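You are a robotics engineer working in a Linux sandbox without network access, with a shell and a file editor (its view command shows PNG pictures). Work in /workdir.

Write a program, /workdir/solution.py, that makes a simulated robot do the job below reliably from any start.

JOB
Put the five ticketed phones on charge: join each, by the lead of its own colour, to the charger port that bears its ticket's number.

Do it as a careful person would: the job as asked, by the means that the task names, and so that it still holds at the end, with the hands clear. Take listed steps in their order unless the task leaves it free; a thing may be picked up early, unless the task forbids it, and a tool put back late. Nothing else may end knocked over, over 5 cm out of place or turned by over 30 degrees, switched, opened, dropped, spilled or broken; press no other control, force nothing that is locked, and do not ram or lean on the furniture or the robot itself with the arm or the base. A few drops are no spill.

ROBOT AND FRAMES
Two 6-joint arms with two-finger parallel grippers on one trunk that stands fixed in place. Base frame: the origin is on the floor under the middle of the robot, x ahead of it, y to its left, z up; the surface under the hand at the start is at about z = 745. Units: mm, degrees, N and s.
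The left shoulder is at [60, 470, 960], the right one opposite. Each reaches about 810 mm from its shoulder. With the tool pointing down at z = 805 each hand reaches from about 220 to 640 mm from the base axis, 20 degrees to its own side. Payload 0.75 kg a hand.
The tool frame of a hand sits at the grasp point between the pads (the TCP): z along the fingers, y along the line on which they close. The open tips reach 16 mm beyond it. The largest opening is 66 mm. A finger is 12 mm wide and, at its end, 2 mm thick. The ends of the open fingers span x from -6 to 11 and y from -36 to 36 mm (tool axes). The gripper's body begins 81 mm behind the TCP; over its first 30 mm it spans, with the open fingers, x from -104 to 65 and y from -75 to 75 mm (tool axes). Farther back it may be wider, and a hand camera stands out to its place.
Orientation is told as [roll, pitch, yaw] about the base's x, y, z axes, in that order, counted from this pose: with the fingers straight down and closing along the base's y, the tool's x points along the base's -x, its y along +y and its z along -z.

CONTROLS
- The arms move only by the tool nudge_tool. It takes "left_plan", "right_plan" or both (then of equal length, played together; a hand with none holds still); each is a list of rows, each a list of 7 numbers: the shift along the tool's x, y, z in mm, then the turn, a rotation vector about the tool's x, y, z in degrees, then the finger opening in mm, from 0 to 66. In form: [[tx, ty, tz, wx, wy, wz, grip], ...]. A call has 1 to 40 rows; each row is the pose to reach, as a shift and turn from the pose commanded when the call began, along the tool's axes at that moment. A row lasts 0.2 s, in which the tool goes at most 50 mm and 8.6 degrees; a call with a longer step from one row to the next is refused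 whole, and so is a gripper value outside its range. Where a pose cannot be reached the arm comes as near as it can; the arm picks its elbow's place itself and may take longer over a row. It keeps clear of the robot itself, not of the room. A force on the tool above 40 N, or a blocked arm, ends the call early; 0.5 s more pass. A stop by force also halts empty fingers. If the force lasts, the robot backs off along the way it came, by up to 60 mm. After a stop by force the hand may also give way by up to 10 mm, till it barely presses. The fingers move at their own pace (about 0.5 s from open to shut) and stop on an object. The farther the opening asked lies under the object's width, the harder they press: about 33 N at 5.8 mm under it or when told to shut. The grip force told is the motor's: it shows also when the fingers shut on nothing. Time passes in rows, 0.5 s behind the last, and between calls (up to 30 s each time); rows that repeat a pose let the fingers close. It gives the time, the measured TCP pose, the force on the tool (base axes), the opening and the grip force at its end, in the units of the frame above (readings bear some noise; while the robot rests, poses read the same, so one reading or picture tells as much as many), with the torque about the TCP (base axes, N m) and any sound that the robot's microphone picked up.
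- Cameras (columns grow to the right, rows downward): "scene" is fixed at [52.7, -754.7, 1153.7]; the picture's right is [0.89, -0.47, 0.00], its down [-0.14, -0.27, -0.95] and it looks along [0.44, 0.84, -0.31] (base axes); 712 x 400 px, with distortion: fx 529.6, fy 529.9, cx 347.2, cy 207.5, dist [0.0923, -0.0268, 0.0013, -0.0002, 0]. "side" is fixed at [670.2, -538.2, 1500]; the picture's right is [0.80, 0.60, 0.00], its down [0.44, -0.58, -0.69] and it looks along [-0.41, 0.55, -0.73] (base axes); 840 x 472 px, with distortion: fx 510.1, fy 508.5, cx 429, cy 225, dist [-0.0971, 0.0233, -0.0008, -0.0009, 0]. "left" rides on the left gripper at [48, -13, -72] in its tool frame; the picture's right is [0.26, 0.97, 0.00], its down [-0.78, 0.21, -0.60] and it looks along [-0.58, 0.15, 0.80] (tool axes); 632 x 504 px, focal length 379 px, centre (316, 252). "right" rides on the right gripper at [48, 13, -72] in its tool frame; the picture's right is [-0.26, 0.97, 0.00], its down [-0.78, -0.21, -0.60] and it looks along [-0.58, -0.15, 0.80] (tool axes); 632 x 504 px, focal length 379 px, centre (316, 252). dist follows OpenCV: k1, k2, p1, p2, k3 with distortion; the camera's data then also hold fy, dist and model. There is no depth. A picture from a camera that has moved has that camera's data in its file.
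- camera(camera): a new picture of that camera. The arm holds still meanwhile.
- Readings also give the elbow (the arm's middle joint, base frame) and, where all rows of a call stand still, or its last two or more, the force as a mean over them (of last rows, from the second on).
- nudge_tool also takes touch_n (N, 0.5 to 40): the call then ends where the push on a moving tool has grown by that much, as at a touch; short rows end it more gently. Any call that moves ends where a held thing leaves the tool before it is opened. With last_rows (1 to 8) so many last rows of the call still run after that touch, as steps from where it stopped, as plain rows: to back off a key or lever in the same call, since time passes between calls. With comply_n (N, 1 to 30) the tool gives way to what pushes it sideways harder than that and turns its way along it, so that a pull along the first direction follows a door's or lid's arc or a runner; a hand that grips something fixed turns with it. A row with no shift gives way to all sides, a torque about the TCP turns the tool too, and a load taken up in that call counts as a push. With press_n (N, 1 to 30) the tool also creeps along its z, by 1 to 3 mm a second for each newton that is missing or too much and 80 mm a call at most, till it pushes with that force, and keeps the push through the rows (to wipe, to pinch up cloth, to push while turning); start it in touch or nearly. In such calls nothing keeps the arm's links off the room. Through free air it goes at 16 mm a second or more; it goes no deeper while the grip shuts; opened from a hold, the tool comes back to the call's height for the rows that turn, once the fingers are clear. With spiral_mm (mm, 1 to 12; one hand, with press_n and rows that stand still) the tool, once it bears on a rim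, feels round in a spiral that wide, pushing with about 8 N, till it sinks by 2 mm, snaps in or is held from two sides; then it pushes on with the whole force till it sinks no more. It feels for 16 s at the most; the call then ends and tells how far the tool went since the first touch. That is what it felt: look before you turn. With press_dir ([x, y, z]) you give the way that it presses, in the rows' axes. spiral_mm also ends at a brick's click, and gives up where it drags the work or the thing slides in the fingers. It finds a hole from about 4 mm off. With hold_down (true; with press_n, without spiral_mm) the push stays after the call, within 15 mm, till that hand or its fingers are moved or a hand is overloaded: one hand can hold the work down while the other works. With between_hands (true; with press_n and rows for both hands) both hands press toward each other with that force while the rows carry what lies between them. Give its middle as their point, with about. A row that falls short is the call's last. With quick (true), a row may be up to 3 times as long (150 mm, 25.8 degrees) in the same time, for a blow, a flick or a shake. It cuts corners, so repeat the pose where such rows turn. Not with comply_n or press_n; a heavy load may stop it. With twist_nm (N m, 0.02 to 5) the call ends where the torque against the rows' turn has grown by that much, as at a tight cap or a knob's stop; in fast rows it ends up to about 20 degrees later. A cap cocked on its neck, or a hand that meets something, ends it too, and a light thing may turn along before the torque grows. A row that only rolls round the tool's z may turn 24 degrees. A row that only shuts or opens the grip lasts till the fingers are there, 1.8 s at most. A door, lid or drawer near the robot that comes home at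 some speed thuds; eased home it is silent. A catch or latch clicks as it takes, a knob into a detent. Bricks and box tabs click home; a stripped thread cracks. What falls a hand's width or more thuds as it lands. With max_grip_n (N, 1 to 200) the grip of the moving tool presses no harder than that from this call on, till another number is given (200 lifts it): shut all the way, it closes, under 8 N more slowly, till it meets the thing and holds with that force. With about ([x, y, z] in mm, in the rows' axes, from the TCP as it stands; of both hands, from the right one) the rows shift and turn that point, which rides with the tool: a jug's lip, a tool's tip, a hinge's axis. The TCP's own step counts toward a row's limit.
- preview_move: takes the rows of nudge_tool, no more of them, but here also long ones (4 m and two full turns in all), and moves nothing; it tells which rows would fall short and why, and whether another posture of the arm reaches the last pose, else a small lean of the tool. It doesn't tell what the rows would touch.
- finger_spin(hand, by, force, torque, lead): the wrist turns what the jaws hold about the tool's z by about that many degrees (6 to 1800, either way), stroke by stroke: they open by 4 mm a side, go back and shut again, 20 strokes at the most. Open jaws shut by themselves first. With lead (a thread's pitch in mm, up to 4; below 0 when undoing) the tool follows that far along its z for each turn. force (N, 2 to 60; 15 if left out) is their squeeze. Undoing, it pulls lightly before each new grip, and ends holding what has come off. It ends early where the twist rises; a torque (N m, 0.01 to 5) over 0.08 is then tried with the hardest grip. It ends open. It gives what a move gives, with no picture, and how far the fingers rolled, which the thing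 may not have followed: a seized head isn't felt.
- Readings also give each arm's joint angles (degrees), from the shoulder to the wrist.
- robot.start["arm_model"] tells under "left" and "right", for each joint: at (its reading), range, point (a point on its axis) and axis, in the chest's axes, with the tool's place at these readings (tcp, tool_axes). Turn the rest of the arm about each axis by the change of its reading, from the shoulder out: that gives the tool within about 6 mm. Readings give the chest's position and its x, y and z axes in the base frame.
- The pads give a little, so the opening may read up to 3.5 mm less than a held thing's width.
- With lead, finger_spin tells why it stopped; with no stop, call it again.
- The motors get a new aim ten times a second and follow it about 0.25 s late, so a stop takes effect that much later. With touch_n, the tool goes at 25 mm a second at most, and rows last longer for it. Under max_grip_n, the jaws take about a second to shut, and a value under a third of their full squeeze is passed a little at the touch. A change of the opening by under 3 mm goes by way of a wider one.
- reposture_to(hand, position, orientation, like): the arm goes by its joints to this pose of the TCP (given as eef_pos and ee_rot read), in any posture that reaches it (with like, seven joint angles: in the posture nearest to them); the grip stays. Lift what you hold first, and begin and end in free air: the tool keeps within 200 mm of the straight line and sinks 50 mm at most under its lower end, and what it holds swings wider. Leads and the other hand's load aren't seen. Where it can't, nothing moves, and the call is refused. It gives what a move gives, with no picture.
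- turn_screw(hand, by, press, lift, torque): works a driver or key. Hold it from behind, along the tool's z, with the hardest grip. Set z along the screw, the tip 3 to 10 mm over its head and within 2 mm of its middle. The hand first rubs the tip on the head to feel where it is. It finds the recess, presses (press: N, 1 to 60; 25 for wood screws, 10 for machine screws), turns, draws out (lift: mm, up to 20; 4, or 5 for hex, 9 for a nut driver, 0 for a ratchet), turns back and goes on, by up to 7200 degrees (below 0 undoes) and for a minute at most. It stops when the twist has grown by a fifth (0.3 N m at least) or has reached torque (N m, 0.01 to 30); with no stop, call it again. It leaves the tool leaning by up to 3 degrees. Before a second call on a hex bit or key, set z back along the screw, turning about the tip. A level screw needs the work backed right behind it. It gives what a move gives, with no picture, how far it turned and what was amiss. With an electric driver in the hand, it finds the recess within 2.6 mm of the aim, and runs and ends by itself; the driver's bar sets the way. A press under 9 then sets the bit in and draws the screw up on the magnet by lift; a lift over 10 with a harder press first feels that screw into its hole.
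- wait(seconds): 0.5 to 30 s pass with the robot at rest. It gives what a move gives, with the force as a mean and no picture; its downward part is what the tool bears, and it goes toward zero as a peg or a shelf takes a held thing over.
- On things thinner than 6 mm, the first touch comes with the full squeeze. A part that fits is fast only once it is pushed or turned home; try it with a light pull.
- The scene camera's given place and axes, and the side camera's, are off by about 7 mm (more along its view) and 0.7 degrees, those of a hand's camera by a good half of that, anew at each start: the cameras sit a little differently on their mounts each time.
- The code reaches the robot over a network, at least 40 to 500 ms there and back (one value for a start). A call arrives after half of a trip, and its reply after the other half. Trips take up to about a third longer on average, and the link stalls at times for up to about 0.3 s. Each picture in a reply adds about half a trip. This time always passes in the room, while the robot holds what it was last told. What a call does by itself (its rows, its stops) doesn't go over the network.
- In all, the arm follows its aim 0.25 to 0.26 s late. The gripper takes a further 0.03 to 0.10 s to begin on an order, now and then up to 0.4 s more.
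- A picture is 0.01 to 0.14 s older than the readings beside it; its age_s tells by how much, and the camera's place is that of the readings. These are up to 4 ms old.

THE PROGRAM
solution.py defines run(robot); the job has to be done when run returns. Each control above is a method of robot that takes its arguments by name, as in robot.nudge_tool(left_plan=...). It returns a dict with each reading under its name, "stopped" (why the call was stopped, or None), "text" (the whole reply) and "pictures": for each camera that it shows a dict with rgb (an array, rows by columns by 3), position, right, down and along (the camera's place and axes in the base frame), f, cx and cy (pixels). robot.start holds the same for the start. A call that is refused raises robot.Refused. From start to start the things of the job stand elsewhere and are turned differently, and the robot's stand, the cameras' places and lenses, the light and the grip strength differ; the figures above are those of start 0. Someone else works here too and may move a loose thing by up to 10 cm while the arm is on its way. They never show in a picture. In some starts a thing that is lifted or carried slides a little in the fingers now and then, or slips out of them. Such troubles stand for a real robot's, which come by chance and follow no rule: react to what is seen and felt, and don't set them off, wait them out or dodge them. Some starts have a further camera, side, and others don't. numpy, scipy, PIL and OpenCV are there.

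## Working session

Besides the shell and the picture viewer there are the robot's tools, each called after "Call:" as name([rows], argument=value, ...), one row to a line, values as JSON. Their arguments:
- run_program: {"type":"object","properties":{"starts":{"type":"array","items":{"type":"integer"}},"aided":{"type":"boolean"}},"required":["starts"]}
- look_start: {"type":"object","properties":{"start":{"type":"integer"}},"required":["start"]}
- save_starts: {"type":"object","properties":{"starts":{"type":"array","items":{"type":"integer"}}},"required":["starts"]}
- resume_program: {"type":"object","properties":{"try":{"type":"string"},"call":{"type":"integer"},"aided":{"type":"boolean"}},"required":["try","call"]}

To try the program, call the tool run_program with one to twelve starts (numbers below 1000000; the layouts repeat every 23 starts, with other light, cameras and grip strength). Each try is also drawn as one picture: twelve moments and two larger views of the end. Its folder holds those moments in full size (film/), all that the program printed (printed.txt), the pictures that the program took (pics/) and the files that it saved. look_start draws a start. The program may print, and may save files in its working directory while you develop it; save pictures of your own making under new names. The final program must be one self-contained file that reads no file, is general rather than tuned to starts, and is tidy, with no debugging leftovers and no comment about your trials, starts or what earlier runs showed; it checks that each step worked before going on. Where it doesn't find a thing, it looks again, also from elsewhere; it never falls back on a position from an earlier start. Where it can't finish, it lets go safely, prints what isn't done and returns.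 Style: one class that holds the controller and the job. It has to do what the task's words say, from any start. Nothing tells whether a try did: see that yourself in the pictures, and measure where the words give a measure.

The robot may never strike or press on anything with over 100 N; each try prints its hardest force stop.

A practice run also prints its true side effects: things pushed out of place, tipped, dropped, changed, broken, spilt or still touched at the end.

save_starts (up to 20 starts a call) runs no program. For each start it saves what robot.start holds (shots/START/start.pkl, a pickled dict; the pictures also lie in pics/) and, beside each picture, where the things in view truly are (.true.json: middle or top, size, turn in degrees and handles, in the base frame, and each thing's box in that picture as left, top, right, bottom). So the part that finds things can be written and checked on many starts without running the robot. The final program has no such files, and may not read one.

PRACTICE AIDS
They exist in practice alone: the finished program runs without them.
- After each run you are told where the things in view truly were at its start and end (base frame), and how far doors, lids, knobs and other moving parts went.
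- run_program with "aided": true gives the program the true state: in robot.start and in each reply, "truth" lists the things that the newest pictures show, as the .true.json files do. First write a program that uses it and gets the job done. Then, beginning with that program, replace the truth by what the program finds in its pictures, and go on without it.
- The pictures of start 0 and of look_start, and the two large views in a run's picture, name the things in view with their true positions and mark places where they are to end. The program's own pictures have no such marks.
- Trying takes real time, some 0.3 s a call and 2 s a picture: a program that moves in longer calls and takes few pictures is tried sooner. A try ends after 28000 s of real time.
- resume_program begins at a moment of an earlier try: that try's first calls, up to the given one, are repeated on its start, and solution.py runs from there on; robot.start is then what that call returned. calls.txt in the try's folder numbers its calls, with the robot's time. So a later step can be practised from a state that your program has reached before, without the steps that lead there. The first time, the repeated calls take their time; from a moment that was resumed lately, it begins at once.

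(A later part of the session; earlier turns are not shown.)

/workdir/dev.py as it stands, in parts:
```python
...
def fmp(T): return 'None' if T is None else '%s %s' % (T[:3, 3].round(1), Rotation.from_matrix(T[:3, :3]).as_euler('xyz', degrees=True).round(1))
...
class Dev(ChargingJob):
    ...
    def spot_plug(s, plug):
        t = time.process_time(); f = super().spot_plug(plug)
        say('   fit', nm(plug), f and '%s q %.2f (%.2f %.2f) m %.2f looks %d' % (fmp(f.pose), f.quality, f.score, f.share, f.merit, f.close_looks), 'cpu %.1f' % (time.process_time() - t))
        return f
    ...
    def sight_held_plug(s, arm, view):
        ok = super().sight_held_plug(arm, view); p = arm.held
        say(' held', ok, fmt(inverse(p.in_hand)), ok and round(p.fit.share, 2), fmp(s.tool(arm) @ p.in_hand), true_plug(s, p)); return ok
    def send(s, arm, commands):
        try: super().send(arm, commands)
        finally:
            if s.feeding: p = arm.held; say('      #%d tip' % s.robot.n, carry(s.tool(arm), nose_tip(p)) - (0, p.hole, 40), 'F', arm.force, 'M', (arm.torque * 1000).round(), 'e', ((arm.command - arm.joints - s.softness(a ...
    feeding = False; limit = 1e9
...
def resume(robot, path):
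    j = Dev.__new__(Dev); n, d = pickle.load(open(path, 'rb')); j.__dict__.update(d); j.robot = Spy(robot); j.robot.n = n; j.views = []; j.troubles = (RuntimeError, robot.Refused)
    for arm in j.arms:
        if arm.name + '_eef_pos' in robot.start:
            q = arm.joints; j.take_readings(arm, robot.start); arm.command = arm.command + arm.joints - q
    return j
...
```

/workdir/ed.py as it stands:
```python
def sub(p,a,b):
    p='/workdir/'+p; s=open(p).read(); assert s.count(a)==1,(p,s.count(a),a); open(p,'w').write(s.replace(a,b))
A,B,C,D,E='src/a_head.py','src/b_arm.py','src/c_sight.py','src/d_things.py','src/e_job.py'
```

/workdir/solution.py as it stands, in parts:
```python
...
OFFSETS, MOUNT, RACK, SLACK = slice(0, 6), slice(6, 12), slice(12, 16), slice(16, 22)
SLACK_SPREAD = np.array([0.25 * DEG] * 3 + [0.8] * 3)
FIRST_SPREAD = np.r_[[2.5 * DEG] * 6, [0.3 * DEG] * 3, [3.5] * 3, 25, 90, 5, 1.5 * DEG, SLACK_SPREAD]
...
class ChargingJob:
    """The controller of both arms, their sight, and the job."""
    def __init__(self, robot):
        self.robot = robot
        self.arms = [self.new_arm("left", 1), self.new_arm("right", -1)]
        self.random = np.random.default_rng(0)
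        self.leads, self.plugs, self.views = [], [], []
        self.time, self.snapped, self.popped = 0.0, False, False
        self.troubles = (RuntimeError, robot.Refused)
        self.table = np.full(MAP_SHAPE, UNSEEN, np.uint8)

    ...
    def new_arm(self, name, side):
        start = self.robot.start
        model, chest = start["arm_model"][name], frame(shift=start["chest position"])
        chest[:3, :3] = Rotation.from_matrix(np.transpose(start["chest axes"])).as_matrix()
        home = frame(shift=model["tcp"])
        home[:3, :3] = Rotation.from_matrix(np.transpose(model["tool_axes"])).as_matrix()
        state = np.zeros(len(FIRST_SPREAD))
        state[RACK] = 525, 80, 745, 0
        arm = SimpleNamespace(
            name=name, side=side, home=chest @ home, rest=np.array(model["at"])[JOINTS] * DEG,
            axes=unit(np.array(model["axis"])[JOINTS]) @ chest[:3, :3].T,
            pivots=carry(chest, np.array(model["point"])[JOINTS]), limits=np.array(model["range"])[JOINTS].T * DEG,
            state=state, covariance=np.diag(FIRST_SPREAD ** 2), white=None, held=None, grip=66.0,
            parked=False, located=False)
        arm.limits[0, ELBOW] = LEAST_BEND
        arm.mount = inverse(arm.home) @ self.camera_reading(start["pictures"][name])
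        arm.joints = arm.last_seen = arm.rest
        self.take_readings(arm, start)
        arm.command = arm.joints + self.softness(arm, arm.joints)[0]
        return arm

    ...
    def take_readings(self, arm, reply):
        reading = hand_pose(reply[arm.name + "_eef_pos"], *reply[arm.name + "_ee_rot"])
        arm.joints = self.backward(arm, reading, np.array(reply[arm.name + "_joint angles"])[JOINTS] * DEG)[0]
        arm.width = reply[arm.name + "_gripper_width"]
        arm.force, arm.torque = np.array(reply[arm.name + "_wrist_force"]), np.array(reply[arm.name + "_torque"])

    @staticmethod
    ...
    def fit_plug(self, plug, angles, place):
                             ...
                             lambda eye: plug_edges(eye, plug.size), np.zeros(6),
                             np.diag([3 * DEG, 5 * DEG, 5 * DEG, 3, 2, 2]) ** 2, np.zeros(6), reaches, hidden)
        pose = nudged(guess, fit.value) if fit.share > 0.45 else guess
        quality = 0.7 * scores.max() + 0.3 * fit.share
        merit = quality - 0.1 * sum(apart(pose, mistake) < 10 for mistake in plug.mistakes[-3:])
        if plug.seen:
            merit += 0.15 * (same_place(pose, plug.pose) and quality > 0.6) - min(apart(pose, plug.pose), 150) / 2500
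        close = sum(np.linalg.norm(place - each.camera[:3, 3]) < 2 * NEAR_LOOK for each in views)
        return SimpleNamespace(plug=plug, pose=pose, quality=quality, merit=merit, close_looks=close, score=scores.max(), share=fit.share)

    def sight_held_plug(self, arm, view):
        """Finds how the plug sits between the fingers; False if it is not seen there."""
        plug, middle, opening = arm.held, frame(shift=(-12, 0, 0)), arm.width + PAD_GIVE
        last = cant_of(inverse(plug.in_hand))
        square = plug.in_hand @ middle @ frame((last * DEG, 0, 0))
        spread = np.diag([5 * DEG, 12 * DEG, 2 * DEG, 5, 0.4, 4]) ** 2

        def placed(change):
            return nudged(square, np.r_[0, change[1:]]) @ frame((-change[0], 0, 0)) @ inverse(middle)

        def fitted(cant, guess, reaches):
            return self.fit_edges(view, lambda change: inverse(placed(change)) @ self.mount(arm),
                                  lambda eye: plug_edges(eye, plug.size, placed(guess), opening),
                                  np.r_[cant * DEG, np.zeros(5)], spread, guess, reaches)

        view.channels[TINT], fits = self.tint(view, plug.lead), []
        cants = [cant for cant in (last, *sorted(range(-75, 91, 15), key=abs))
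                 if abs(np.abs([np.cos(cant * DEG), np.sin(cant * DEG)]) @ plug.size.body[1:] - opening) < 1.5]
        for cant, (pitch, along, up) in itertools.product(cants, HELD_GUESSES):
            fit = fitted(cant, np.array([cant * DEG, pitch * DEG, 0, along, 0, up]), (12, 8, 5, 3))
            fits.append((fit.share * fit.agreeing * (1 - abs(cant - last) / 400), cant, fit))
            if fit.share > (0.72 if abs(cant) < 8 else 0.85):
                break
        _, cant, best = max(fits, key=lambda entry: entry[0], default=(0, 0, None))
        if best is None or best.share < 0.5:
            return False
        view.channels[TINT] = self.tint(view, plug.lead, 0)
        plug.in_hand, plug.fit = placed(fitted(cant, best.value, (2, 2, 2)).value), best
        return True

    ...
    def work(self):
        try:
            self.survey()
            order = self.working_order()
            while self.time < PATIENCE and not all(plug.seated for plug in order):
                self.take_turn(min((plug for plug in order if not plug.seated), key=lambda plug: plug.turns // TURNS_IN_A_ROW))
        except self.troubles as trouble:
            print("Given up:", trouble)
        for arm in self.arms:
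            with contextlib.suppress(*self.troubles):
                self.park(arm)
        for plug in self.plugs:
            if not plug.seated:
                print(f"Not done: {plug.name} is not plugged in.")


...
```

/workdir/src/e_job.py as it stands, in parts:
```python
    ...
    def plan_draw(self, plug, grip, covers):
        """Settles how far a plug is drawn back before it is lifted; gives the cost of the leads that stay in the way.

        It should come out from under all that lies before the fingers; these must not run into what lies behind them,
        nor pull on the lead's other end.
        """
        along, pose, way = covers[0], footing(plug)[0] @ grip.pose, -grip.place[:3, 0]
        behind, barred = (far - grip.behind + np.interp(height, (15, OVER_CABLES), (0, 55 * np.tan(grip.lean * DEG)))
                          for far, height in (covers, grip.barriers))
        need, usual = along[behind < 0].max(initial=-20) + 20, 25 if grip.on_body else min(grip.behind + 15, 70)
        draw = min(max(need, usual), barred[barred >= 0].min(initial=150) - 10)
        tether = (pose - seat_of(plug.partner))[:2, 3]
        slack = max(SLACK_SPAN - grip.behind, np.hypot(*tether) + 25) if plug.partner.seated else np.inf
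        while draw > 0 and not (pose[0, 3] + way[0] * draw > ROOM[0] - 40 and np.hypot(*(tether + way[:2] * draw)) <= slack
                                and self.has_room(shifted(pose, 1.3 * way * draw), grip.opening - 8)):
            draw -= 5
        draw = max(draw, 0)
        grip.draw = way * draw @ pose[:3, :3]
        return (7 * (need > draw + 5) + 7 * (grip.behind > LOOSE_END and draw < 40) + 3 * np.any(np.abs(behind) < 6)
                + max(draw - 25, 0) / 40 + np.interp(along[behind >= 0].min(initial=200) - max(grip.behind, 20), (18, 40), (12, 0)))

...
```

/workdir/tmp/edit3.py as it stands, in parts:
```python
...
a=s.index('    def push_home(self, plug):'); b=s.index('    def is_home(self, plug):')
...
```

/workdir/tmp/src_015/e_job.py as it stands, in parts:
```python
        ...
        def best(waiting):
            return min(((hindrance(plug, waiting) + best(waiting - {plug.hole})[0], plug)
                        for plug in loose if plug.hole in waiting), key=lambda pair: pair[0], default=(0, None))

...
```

View /workdir/tmp/m.png

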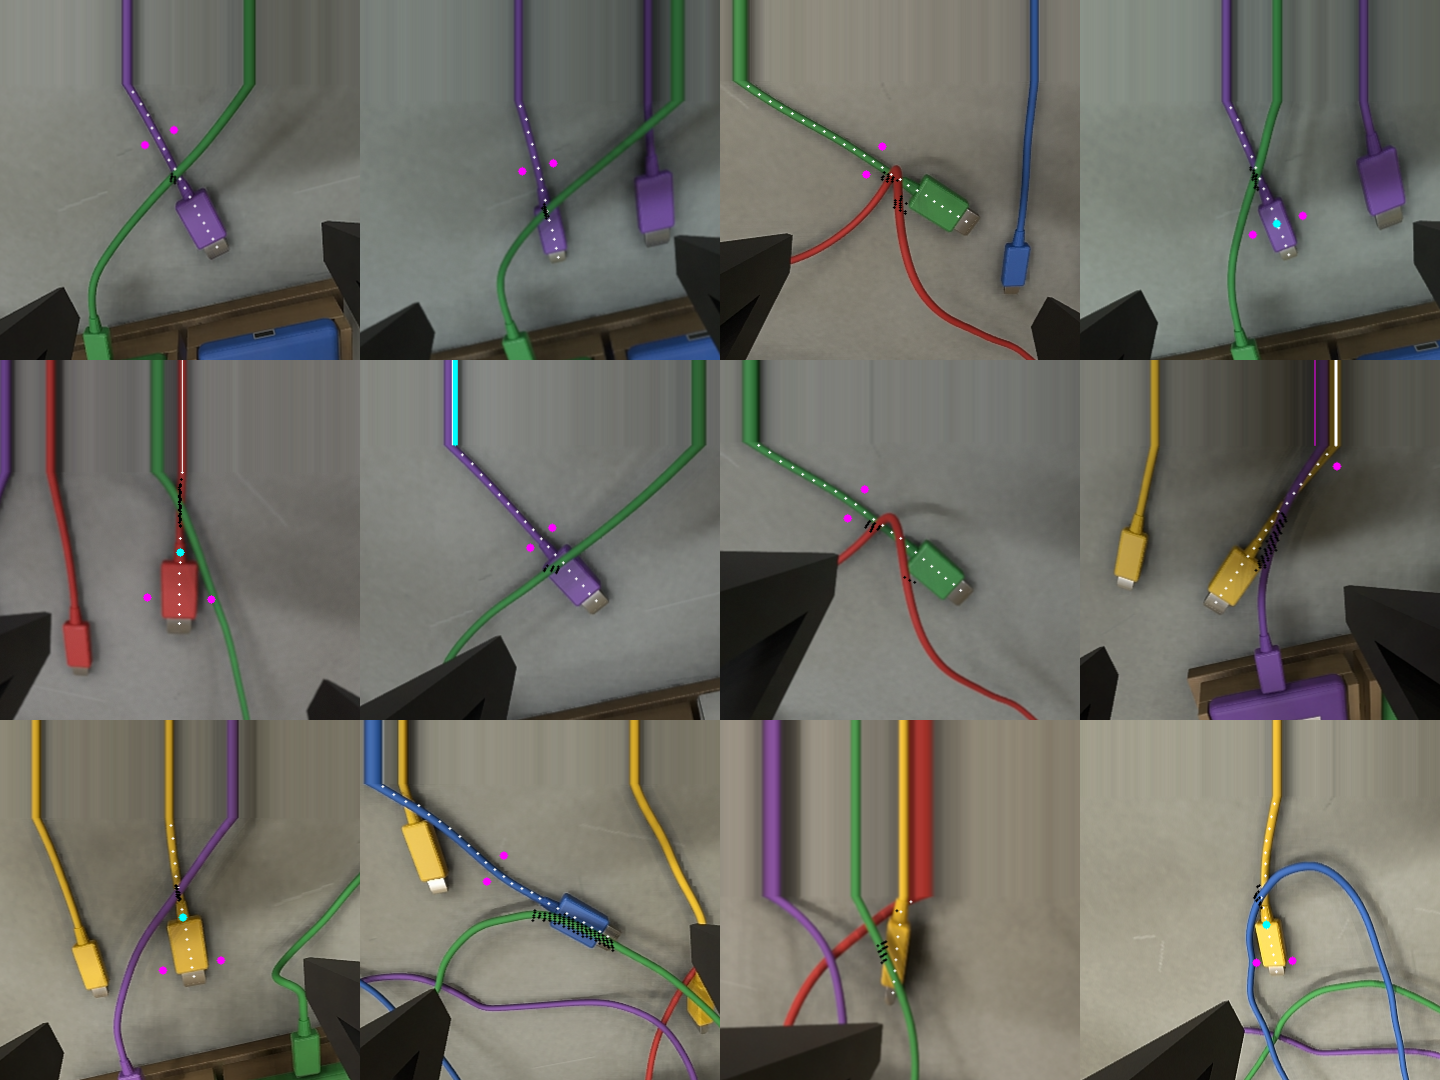

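```bash
cd /workdir && python - <<'EOF'
from ed import *
sub(E,"(18, 40), (12, 0)))","(18, 40), (15, 0)))")
EOF
python r2.py 022_start13:small_purple:367,369,371 022_start2:large_red:138,140,142,144  022_start7:large_yellow:482,484,486 022_start7:small_yellow:853,855,857,860,862 022_start6:large_yellow:469,471,473 2>&1 | sed 's/np.float64//g' | cut -c1-250; n=$(grep -n "#853" runs/022_start7/notes.txt | head -1 | cut -d: -f1); sed -n "$((n-3)),\$p" runs/022_start7/notes.txt | grep -v "^  #\|tip\|trim" | cut -c1-170 | head -60
```

```text
022_start13 [367, 369, 371] small purple [ -53.5 -188.8    3.2] [-0.   3.1  7.7] bare [35, 55, 70, 85, 100, 115]
  covers [(35, 24, 27), (40, 12, 33), (45, 21, 24)]
   ('right', 'laid down', (12.4), (8.4), 'behind', 65, 'lean', 0, 'cant', 0, 'draw', (70.0)) cpu 0.4
022_start2 [138, 140, 142, 144] large red [-116.7  -27.4    4.6] [ 0.4  0.7 13.7] bare [35, 65, 80, 95, 110, 125, 140, 155, 170]
  covers [(40, 7, 10), (45, 7, 19), (50, 7, 28), (55, 7, 28), (60, 19, 19), (65, 19, 28)]
   ('left', 'laid down', (15.8), (11.8), 'behind', 70, 'lean', 0, 'cant', 0, 'draw', (81.0)) cpu 0.5
022_start7 [482, 484, 486] large yellow [ -56.1 -266.     4.4] [ 0.2  0.9 -4.2] bare [35, 55, 70, 85, 100, 115]
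  covers [(35, 6, 9), (40, 6, 24), (45, 15, 21)]
   ('right', 'laid down', (13.8), (8.4), 'behind', 65, 'lean', 0, 'cant', 0, 'draw', (70.0)) cpu 0.4
022_start7 [853, 855, 857, 860, 862] small yellow [-179.5 -115.2    3.6] [ -0.6   3.9 -10.7] bare [45, 60, 75, 90, 105, 120, 135, 150]
  covers [(30, 6, 6), (35, 6, 12), (40, 6, 15), (45, 15, 18)]
   ('left', 'laid down', (18.4), (14.4), 'behind', 60, 'lean', 0, 'cant', 0, 'draw', (35.0)) cpu 1.1
022_start6 [469, 471, 473] large yellow [ -41.7 -327.9    3.7] [  1.   -0.8 -48.3] bare [40, 55, 70, 85, 100, 115, 130, 145]
  covers [(30, 26, 35), (35, 14, 41), (40, 17, 38), (45, 14, 32), (50, 11, 26)]
   ('right', 'laid down', (16.6), (11.1), 'behind', 80, 'lean', 0, 'cant', 0, 'draw', (71.0)) cpu 0.7
TRIED large yellow True t1648
CK 851 t1648 ADVANCE small yellow
   fit small yellow [-179.1 -115.     3.2] [  0.4   3.3 -10.4] q 0.93 (0.94 0.92) m 0.93 looks 1 cpu 0.1
   fit small yellow [-179.6 -115.1    4.1] [ -0.1   3.9 -11.8] q 0.90 (0.94 0.81) m 0.90 looks 2 cpu 0.4
 found small yellow [-179.6 -115.1    4.1] [ -0.1   3.9 -11.8] TRUE [-179.4 -114.8    4. ] yaw -12.0 tilt 90 z[0. 8.]
   covers [(35, 7, 13), (40, 7, 22), (45, 7, 22), (50, 13, 31), (55, 25, 34), (60, 37, 43)]
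 leg left laid down cost 16.5 grip 12.5 [-65.1   9.4  13. ] [  0.    0.  -19.1] 15 behind 70 draw 26 CABLE cpu 0.2
   covers [(35, 7, 13), (40, 7, 19), (45, 7, 22), (50, 16, 31), (55, 22, 34), (60, 37, 40)]
 leg left laid down cost 16.5 grip 12.5 [-65.    9.1  13. ] [  0.    0.  -22.3] 15 behind 70 draw 24 CABLE cpu 0.2
   covers [(35, 7, 13), (40, 7, 16), (45, 7, 19)]
 leg left laid down cost 16.2 grip 12.2 [-60.5   8.   13. ] [  0.    0.  -22.3] 15 behind 65 draw 30 CABLE cpu 0.2
   covers [(35, 7, 13), (40, 7, 16), (45, 7, 19)]
 leg left laid down cost 16.5 grip 12.5 [-60.6   7.2  13. ] [  0.    0.  -19.1] 15 behind 65 draw 30 CABLE cpu 0.3
   approach [-179.6 -115.1    4.1] [ -0.1   3.9 -11.8] TRUE [-179.4 -114.8    4. ] yaw -12.0 tilt 90 z[0. 8.] goal [-237.4  -95.6   16.9] [  0.    0.  -30.9]
 grip 1 -> 0.0 26.1 F [-0.9  1.7  1.2]
   settled 0.5 above
 grip 15 -> 14.9 0.0 F [ 0.   0.4 -0.1]
   settled 0.4 above
 grip 0 -> 0.0 25.8 F [-1.8  3.5  2.3]
SETBACK small yellow RuntimeError('the fingers did not close on it alone')
   recover left
 grip 8.0 -> 7.9 0.1 F [ 0.2 -0.2  3.8]
   recover right
CK 875 t1704 PHONES
   phone purple [   0. -310.   40.] [0. 0. 0.] [0. 0. 0.]
   phone green [   0. -220.   40.] [0. 0. 0.] [0. 0. 0.]
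   phone blue [   0. -130.   40.] [0. 0. 0.] [0. 0. 0.]
   phone red [  0. 220.  40.] [0. 0. 0.] [0. 0. 0.]
TRIED small yellow False t1721
CK 884 t1721 ADVANCE small yellow
   fit small yellow [-175.9 -118.5    3.4] [  0.3  -0.1 -43.3] q 0.96 (0.98 0.90) m 0.85 looks 1 cpu 0.1
   fit small yellow [-175.7 -118.5    3.1] [  0.1   0.4 -42.9] q 0.98 (0.98 0.97) m 0.87 looks 2 cpu 0.2
 found small yellow [-175.7 -118.5    3.1] [  0.1   0.4 -42.9] TRUE [-175.6 -119.     4. ] yaw -43.0 tilt 90 z[0. 8.]
   covers [(60, 5, 14), (65, 5, 20), (70, 29, 29)]
 leg left direct cost 5.1 grip 5.1 [-24.3   0.   17. ] [  0. -33.   0.] 20.208049516460342 behind 19 draw 25 body cpu 0.3
   covers [(60, 5, 11), (65, 5, 20)]
 leg left direct cost 4.1 grip 4.1 [-24.3   0.   17. ] [  0. -33.   0.] 20.208049516460342 behind 19 draw 25 body cpu 0.3
   approach [-176.4 -118.3    4.3] [  0.6   1.7 -43. ] TRUE [-175.6 -119.     4. ] yaw -43.0 tilt 90 z[0. 8.] goal [-194.1 -101.8   20.9] [ -0. -33. -43.]
 grip 1 -> 0.3 26.1 F [-0.3 -0.3  1.3]
   settled 2.2 above
 grip 20.208049516460342 -> 19.8 0.1 F [-1.4  3.3  0. ]
   settled 1.7 above
 grip 0 -> 11.5 32.9 F [-0.2 -0.8  4.8]
 held True [-24.1   0.1  17.3] [ -0.7 -32.6   0.7] 0.84 [-194.1 -100.3   47.5] [  0.4   0.4 -42.9] TRUE [-194.6 -101.    47. ] yaw -43.0 tilt 90 z[43. 51.]
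 held True [-23.6   0.1  17.6] [ -0.4 -31.6   0.4] 0.9 [-31.3 127.8  39.9] [-0.2 -0.7 -0.3] TRUE [-32.3 127.8  40. ] yaw -1.0 tilt 90 z[36. 44.]
 held True [-24.2   0.1  17.9] [ -1.  -31.5   0.8] 0.95 [-19.7 131.1  38.6] [ 0.1 -0.2  0.7] TRUE [-21.2 131.   39. ] yaw 0.0 tilt 90 z[35. 43.]
    heard 926 ['heard: snap']
 FEED left small yellow [0. 0.] from [-2.5 -0.1 -0.3] to [ 7.3 -0.4  0.1] SNAP True calls 14
 grip 27.4 -> 27.1 0.1 F [-0.7 -0.9  0.3]
CK 929 t1801 INSPECT
   phone purple [   0. -310.   40.] [0. 0. 0.] [0. 0. 0.]
   phone purple [   0. -310.   40.] [0. 0. 0.] [0. 0. 0.]
   seat small purple (np.float64(1.0), np.float64(0.5080346661274395)) TRUE [  -0.3 -309.2   40. ] yaw -1.0 tilt 91 z[35. 44.]
   phone green [   0. -220.   40.] [0. 0. 0.] [0. 0. 0.]
   phone green [   0. -220.   40.] [0. 0. 0.] [0. 0. 0.]
   seat small green (np.float64(1.0), np.float64(1.091703276529757)) TRUE [ -18.7 -222.1   40. ] yaw 187.0 tilt 90 z[36. 44.]
   phone blue [  -0.5 -130.    40. ] [0. 0. 0.] [0. 0. 0.]
   phone blue [   0. -130.   40.] [0. 0. 0.] [0. 0. 0.]
   seat small blue (np.float64(1.0), np.float64(1.7974727387538716)) TRUE [  -1.4 -128.5   40. ] yaw -10.0 tilt 91 z[35. 44.]
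   seat large blue (np.float64(1.0), np.float64(0.2806600254200478)) TRUE [ -0.6 -62.   40. ] yaw 0.0 tilt 92 z[35. 45.]
```

```bash
cd /workdir && cat > tmp/e2.py <<'EOF'
import sys; sys.path.insert(0,'/workdir')
from ed import *
sub(B,'''        arm.force, arm.torque = np.array(reply[arm.name + "_wrist_force"]), np.array(reply[arm.name + "_torque"])
''','''        arm.force = np.array(reply[arm.name + "_wrist_force"])
''')
sub(B,'state[RACK] = 525, 80, 745, 0','state[RACK] = WORKPLACE')
sub(B,'self.troubles = (RuntimeError, robot.Refused)','self.troubles = (RuntimeError, ValueError, cv2.error, robot.Refused)')
sub(A,'''SLACK_SPREAD = np''','''WORKPLACE = (525, 80, 745, 0)  # the rack is sought round this place and heading in the base frame
SLACK_SPREAD = np''')
sub(D,'close_looks=close, score=scores.max(), share=fit.share)','close_looks=close)')
sub(D,'plug.in_hand, plug.fit = placed(fitted(cant, best.value, (2, 2, 2)).value), best','plug.in_hand = placed(fitted(cant, best.value, (2, 2, 2)).value)')
sub('dev.py',"'F', arm.force, 'M', (arm.torque * 1000).round(), 'e'","'F', arm.force, 'e'")
sub('dev.py',"ok and round(p.fit.share, 2), ","")
sub('dev.py',"'%s q %.2f (%.2f %.2f) m %.2f looks %d' % (fmp(f.pose), f.quality, f.score, f.share, f.merit, f.close_looks)","'%s q %.2f m %.2f looks %d' % (fmp(f.pose), f.quality, f.merit, f.close_looks)")
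sub('dev.py',"j.troubles = (RuntimeError, robot.Refused)","j.troubles = (RuntimeError, ValueError, cv2.error, robot.Refused)")
sub(E,'''            print("Given up:", trouble)
''','''            print("Not done: the phones are not on charge, as", trouble)
''')
EOF
python tmp/e2.py
cat > final_run.py <<'EOF'


def run(robot):
    ChargingJob(robot).work()
EOF
cat > mkfinal.sh <<'EOF'
#!/bin/bash
cd /workdir && cat src/[a-y]_*.py final_run.py > solution.py && python -m py_compile solution.py
EOF
chmod +x mkfinal.sh; ./mkfinal.sh; python -m pyflakes solution.py 2>&1 | head; python - <<'EOF'
import re,ast
s=open('/workdir/solution.py').read(); t=ast.parse(s)
names=set()
for n in ast.walk(t):
    if isinstance(n,(ast.FunctionDef,)): names.add(n.name)
for n in t.body:
    if isinstance(n,ast.Assign):
        for x in ast.walk(n.targets[0]):
            if isinstance(x,ast.Name): names.add(x.id)
print('used once:',[n for n in names if len(re.findall(r'\b'+n+r'\b',s))<2])
st={n.attr for n in ast.walk(t) if isinstance(n,ast.Attribute) and isinstance(n.ctx,ast.Store)}
st|={k.arg for n in ast.walk(t) if isinstance(n,ast.Call) and getattr(n.func,'id','')=='SimpleNamespace' for k in n.keywords if k.arg}
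ld={n.attr for n in ast.walk(t) if isinstance(n,ast.Attribute) and isinstance(n.ctx,ast.Load)}
print('stored never read:',st-ld)
for f in ast.walk(t):
    if isinstance(f,ast.FunctionDef):
        S={n.id for n in ast.walk(f) if isinstance(n,ast.Name) and isinstance(n.ctx,ast.Store)}|{a.arg for a in f.args.args}
        L={n.id for n in ast.walk(f) if isinstance(n,ast.Name) and isinstance(n.ctx,ast.Load)}
        if S-L-{'_'}: print(f.name,S-L-{'_'})
L=s.split('\n'); print(len(L),'lines; >130:',sum(len(l)>130 for l in L),'>120',sum(len(l)>120 for l in L), max(map(len,L)))
EOF
```

```text
python3.13: No module named pyflakes
used once: ['__init__']
stored never read: set()
mount {'self'}
from_base {'self'}
age_estimate {'self'}
1762 lines; >130: 5 >120 43 139
```

```bash
cd /workdir && for f in src/*.py; do awk -v f=$f 'length>120{print f":"NR": "$0}' $f; done
```

```text
src/a_head.py:45: WRIST, REACH = np.array([0, 0, -200, 1.0]), 588.0  # the wrist in the tool's frame, and how far it gets from the shoulder
src/a_head.py:79: UPRIGHT_STANCES = tuple((0, cant, reverse, 0.6 + reverse + abs(cant) / 6) for cant in (0, -20, 20) for reverse in (False, True))
src/a_head.py:82: HELD_GUESSES = ((0, 0, 0), (0, -5, 0), (0, 5, 0), (0, 0, -4), (-15, 0, 0), (15, 0, 0), (0, 0, 4), (-35, 0, 0), (35, 0, 0),
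src/a_head.py:270:     return frame((0, -np.arcsin(bed / drawn) if tipped else 0, 0), (0, bay, bed)) @ frame(shift=(-drawn, 0, PHONE[2] / 2))
src/a_head.py:463:     """A grip on a lying thing of that width, leant sideways (degrees) and raised to keep its lower finger off the table."""
src/b_arm.py:115:                 tries = (self.joints_for(arm, shifted(pose, inward * way), joints, margin) for way in range(0, leeway + 1, 2))
src/b_arm.py:197:             if count == 3 or np.all(np.less((abs(along), abs(across), up, -up), tolerance)) or (count and arm.force[2] > 6):
src/c_sight.py:95:                 misses, jacobian = slope(lambda value: np.sum((project(view, camera_at(value), points) - hits) * normals, 1),
src/c_sight.py:124:         _, jacobian = slope(lambda state: twist(inverse(camera) @ self.camera(arm, state)), arm.state, FIRST_SPREAD * 1e-3)
src/d_things.py:35:             large, small = (SimpleNamespace(name=f"the {kind} plug for bay {number + 1}", lead=lead, kind=kind, hole=hole,
src/d_things.py:36:                                             size=PLUGS[kind], pose=frame(shift=(-100, hole, 0)), seated=False, seen=False,
src/d_things.py:63:             view.loose[fill(np.full_like(view.labels, UNSEEN), view, view.camera, phone, number) == view.labels] = UNSEEN
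src/d_things.py:100:             best = next((fit for fit in fits if fit.plug is plug and (fit is fits[0] or apart(fit.pose, fits[0].pose) > 12)), None)
src/d_things.py:125:             pixels = project(view, view.camera, np.float32(points @ turns.transpose(0, 2, 1))[:, None] + np.float32(places[:, None]))
src/d_things.py:137:         return [(angles[index], places[index]) for index in (first, second) if scores[index] > max(0.4, scores[first] - 0.2)]
src/d_things.py:149:             scores, places = self.match_stencil(views, plug, turns, place + grid(2 * steps, 2 * steps, 7 * steps) @ ways)
src/d_things.py:209:         poses += [phone_pose(plug.hole + aside, drawn, True) for drawn, aside in grid(range(46, 155, 2), range(-12, 13, 3))]
src/d_things.py:212:         inside, outside = (sample(own, project(view, view.camera, np.array([carry(pose, points) for pose in poses])), np.nan)
src/d_things.py:218:         """What a picture shows at a plug's hole: how much more of its colour than of bare ground, and its gap or None."""
src/d_things.py:220:         seats = [(seat_of(plug) if hole is None else hole) @ frame((0, 0, swing * DEG)) for swing in (0, -6, 6, -12, 12)]
src/e_job.py:104:             return sum(sum(covers(lead, plug) for lead in leads[:rank]) ** 2 * (0.5 + abs(plug.hole - plug.pose[1, 3]) / 200)
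src/e_job.py:131:         """Level poses along a lying plug and its cable: how far behind its front, and whether the map shows bare cable."""
src/e_job.py:148:         room, found, hidden = grid((-1.25, 1.25), (-1.5, 0, 1.5), np.arange(middle_of(plug.pose)[2], 43, 3)), [], [np.inf]
src/e_job.py:180:         while draw > 0 and not (pose[0, 3] + way[0] * draw > ROOM[0] - 40 and np.hypot(*(tether + way[:2] * draw)) <= slack
src/e_job.py:186:                 + max(draw - 25, 0) / 40 + np.interp(along[behind >= 0].min(initial=200) - max(grip.behind, 20), (18, 40), (15, 0)))
src/e_job.py:197:                     pose=canted(grip_on(height, lean, behind, reverse), cant, width), place=lying, behind=behind, lean=lean,
src/e_job.py:205:                     pose=inverse(lying) @ step.pose @ canted(grip_on(2 * CABLE, lean, 0, reverse), cant, 0), place=step.pose,
src/e_job.py:206:                     behind=step.behind, lean=lean, opening=15, parting=8, on_body=False, barriers=barriers, plugs_in=False,
src/e_job.py:208:         found, covers = [grip for grip in found if self.has_room(lying @ grip.pose, grip.opening)], self.covers(plug, track)
src/e_job.py:240:                 cost = grip.cost + ways[way] + max(0, 20 - taking) / 15 + max(0, 12 - self.spare_reach(arm, lying @ grip.pose)) / 6
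src/e_job.py:251:                 self.look_down(carry(plug.pose, (-behind, 0, 0)), height, sorted(self.arms, key=lambda arm: arm.parked), offset)
src/e_job.py:264:         given, taken = (frame((turn - roll_of(grip), 0, 0)) @ grip for grip, turn in ((given, -giver.side * between), (taken, 0)))
src/e_job.py:284:                 cv2.line(clear, *np.int32(cells(carry(pose, [(5, 0, 0), (-tail, 0, 0)]))), 0, 34 if other.seated else 16)
src/e_job.py:287:         return sample(cv2.distanceTransform(clear, cv2.DIST_L2, 3), cells((spots @ outline.T).transpose(0, 2, 1))).min(1)
src/e_job.py:397:         self.move(arm, shifted(here, (0, 0, 14) - here[:3, 2] * 8), shifted(here, (0, 0, 25) - here[:3, 2] * 40), stride=10)
src/e_job.py:464:             if self.snapped or push > np.interp(depth, (0, ENTERED), (PUSH_FEELING, PUSH_HOME)) or np.linalg.norm(arm.force) > 30:
src/e_job.py:480:         """Feels the held plug into its hole. One that goes into the charger without a snap is drawn out and tried anew."""
src/e_job.py:499:         spot = self.free_spot(arm, plug, shifted(grip.pose, (0, 0, 4))) if grip.on_body and leg.way == "laid down" else None
src/e_job.py:515:             if fit_to_plug_in(plug) and self.ease_at_hole(arm, plug, inverse(plug.in_hand)) > (3 if nearer or leg.way == "direct" else 15):
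src/e_job.py:528:             plug.pose, plug.seen = frame((0, 0, heading(here @ plug.in_hand)), (min(here[0, 3], -20), here[1, 3], 0)), False
src/e_job.py:541:         """Pushes a phone along its bay with the open fingers, one on each side of its plug, while that takes little force.
src/e_job.py:607:         """Gets a plug one step on; looks over the others if it is not in yet, all seem to be, or one was heard to come out."""
src/e_job.py:621:                 self.take_turn(min((plug for plug in order if not plug.seated), key=lambda plug: plug.turns // TURNS_IN_A_ROW))
```

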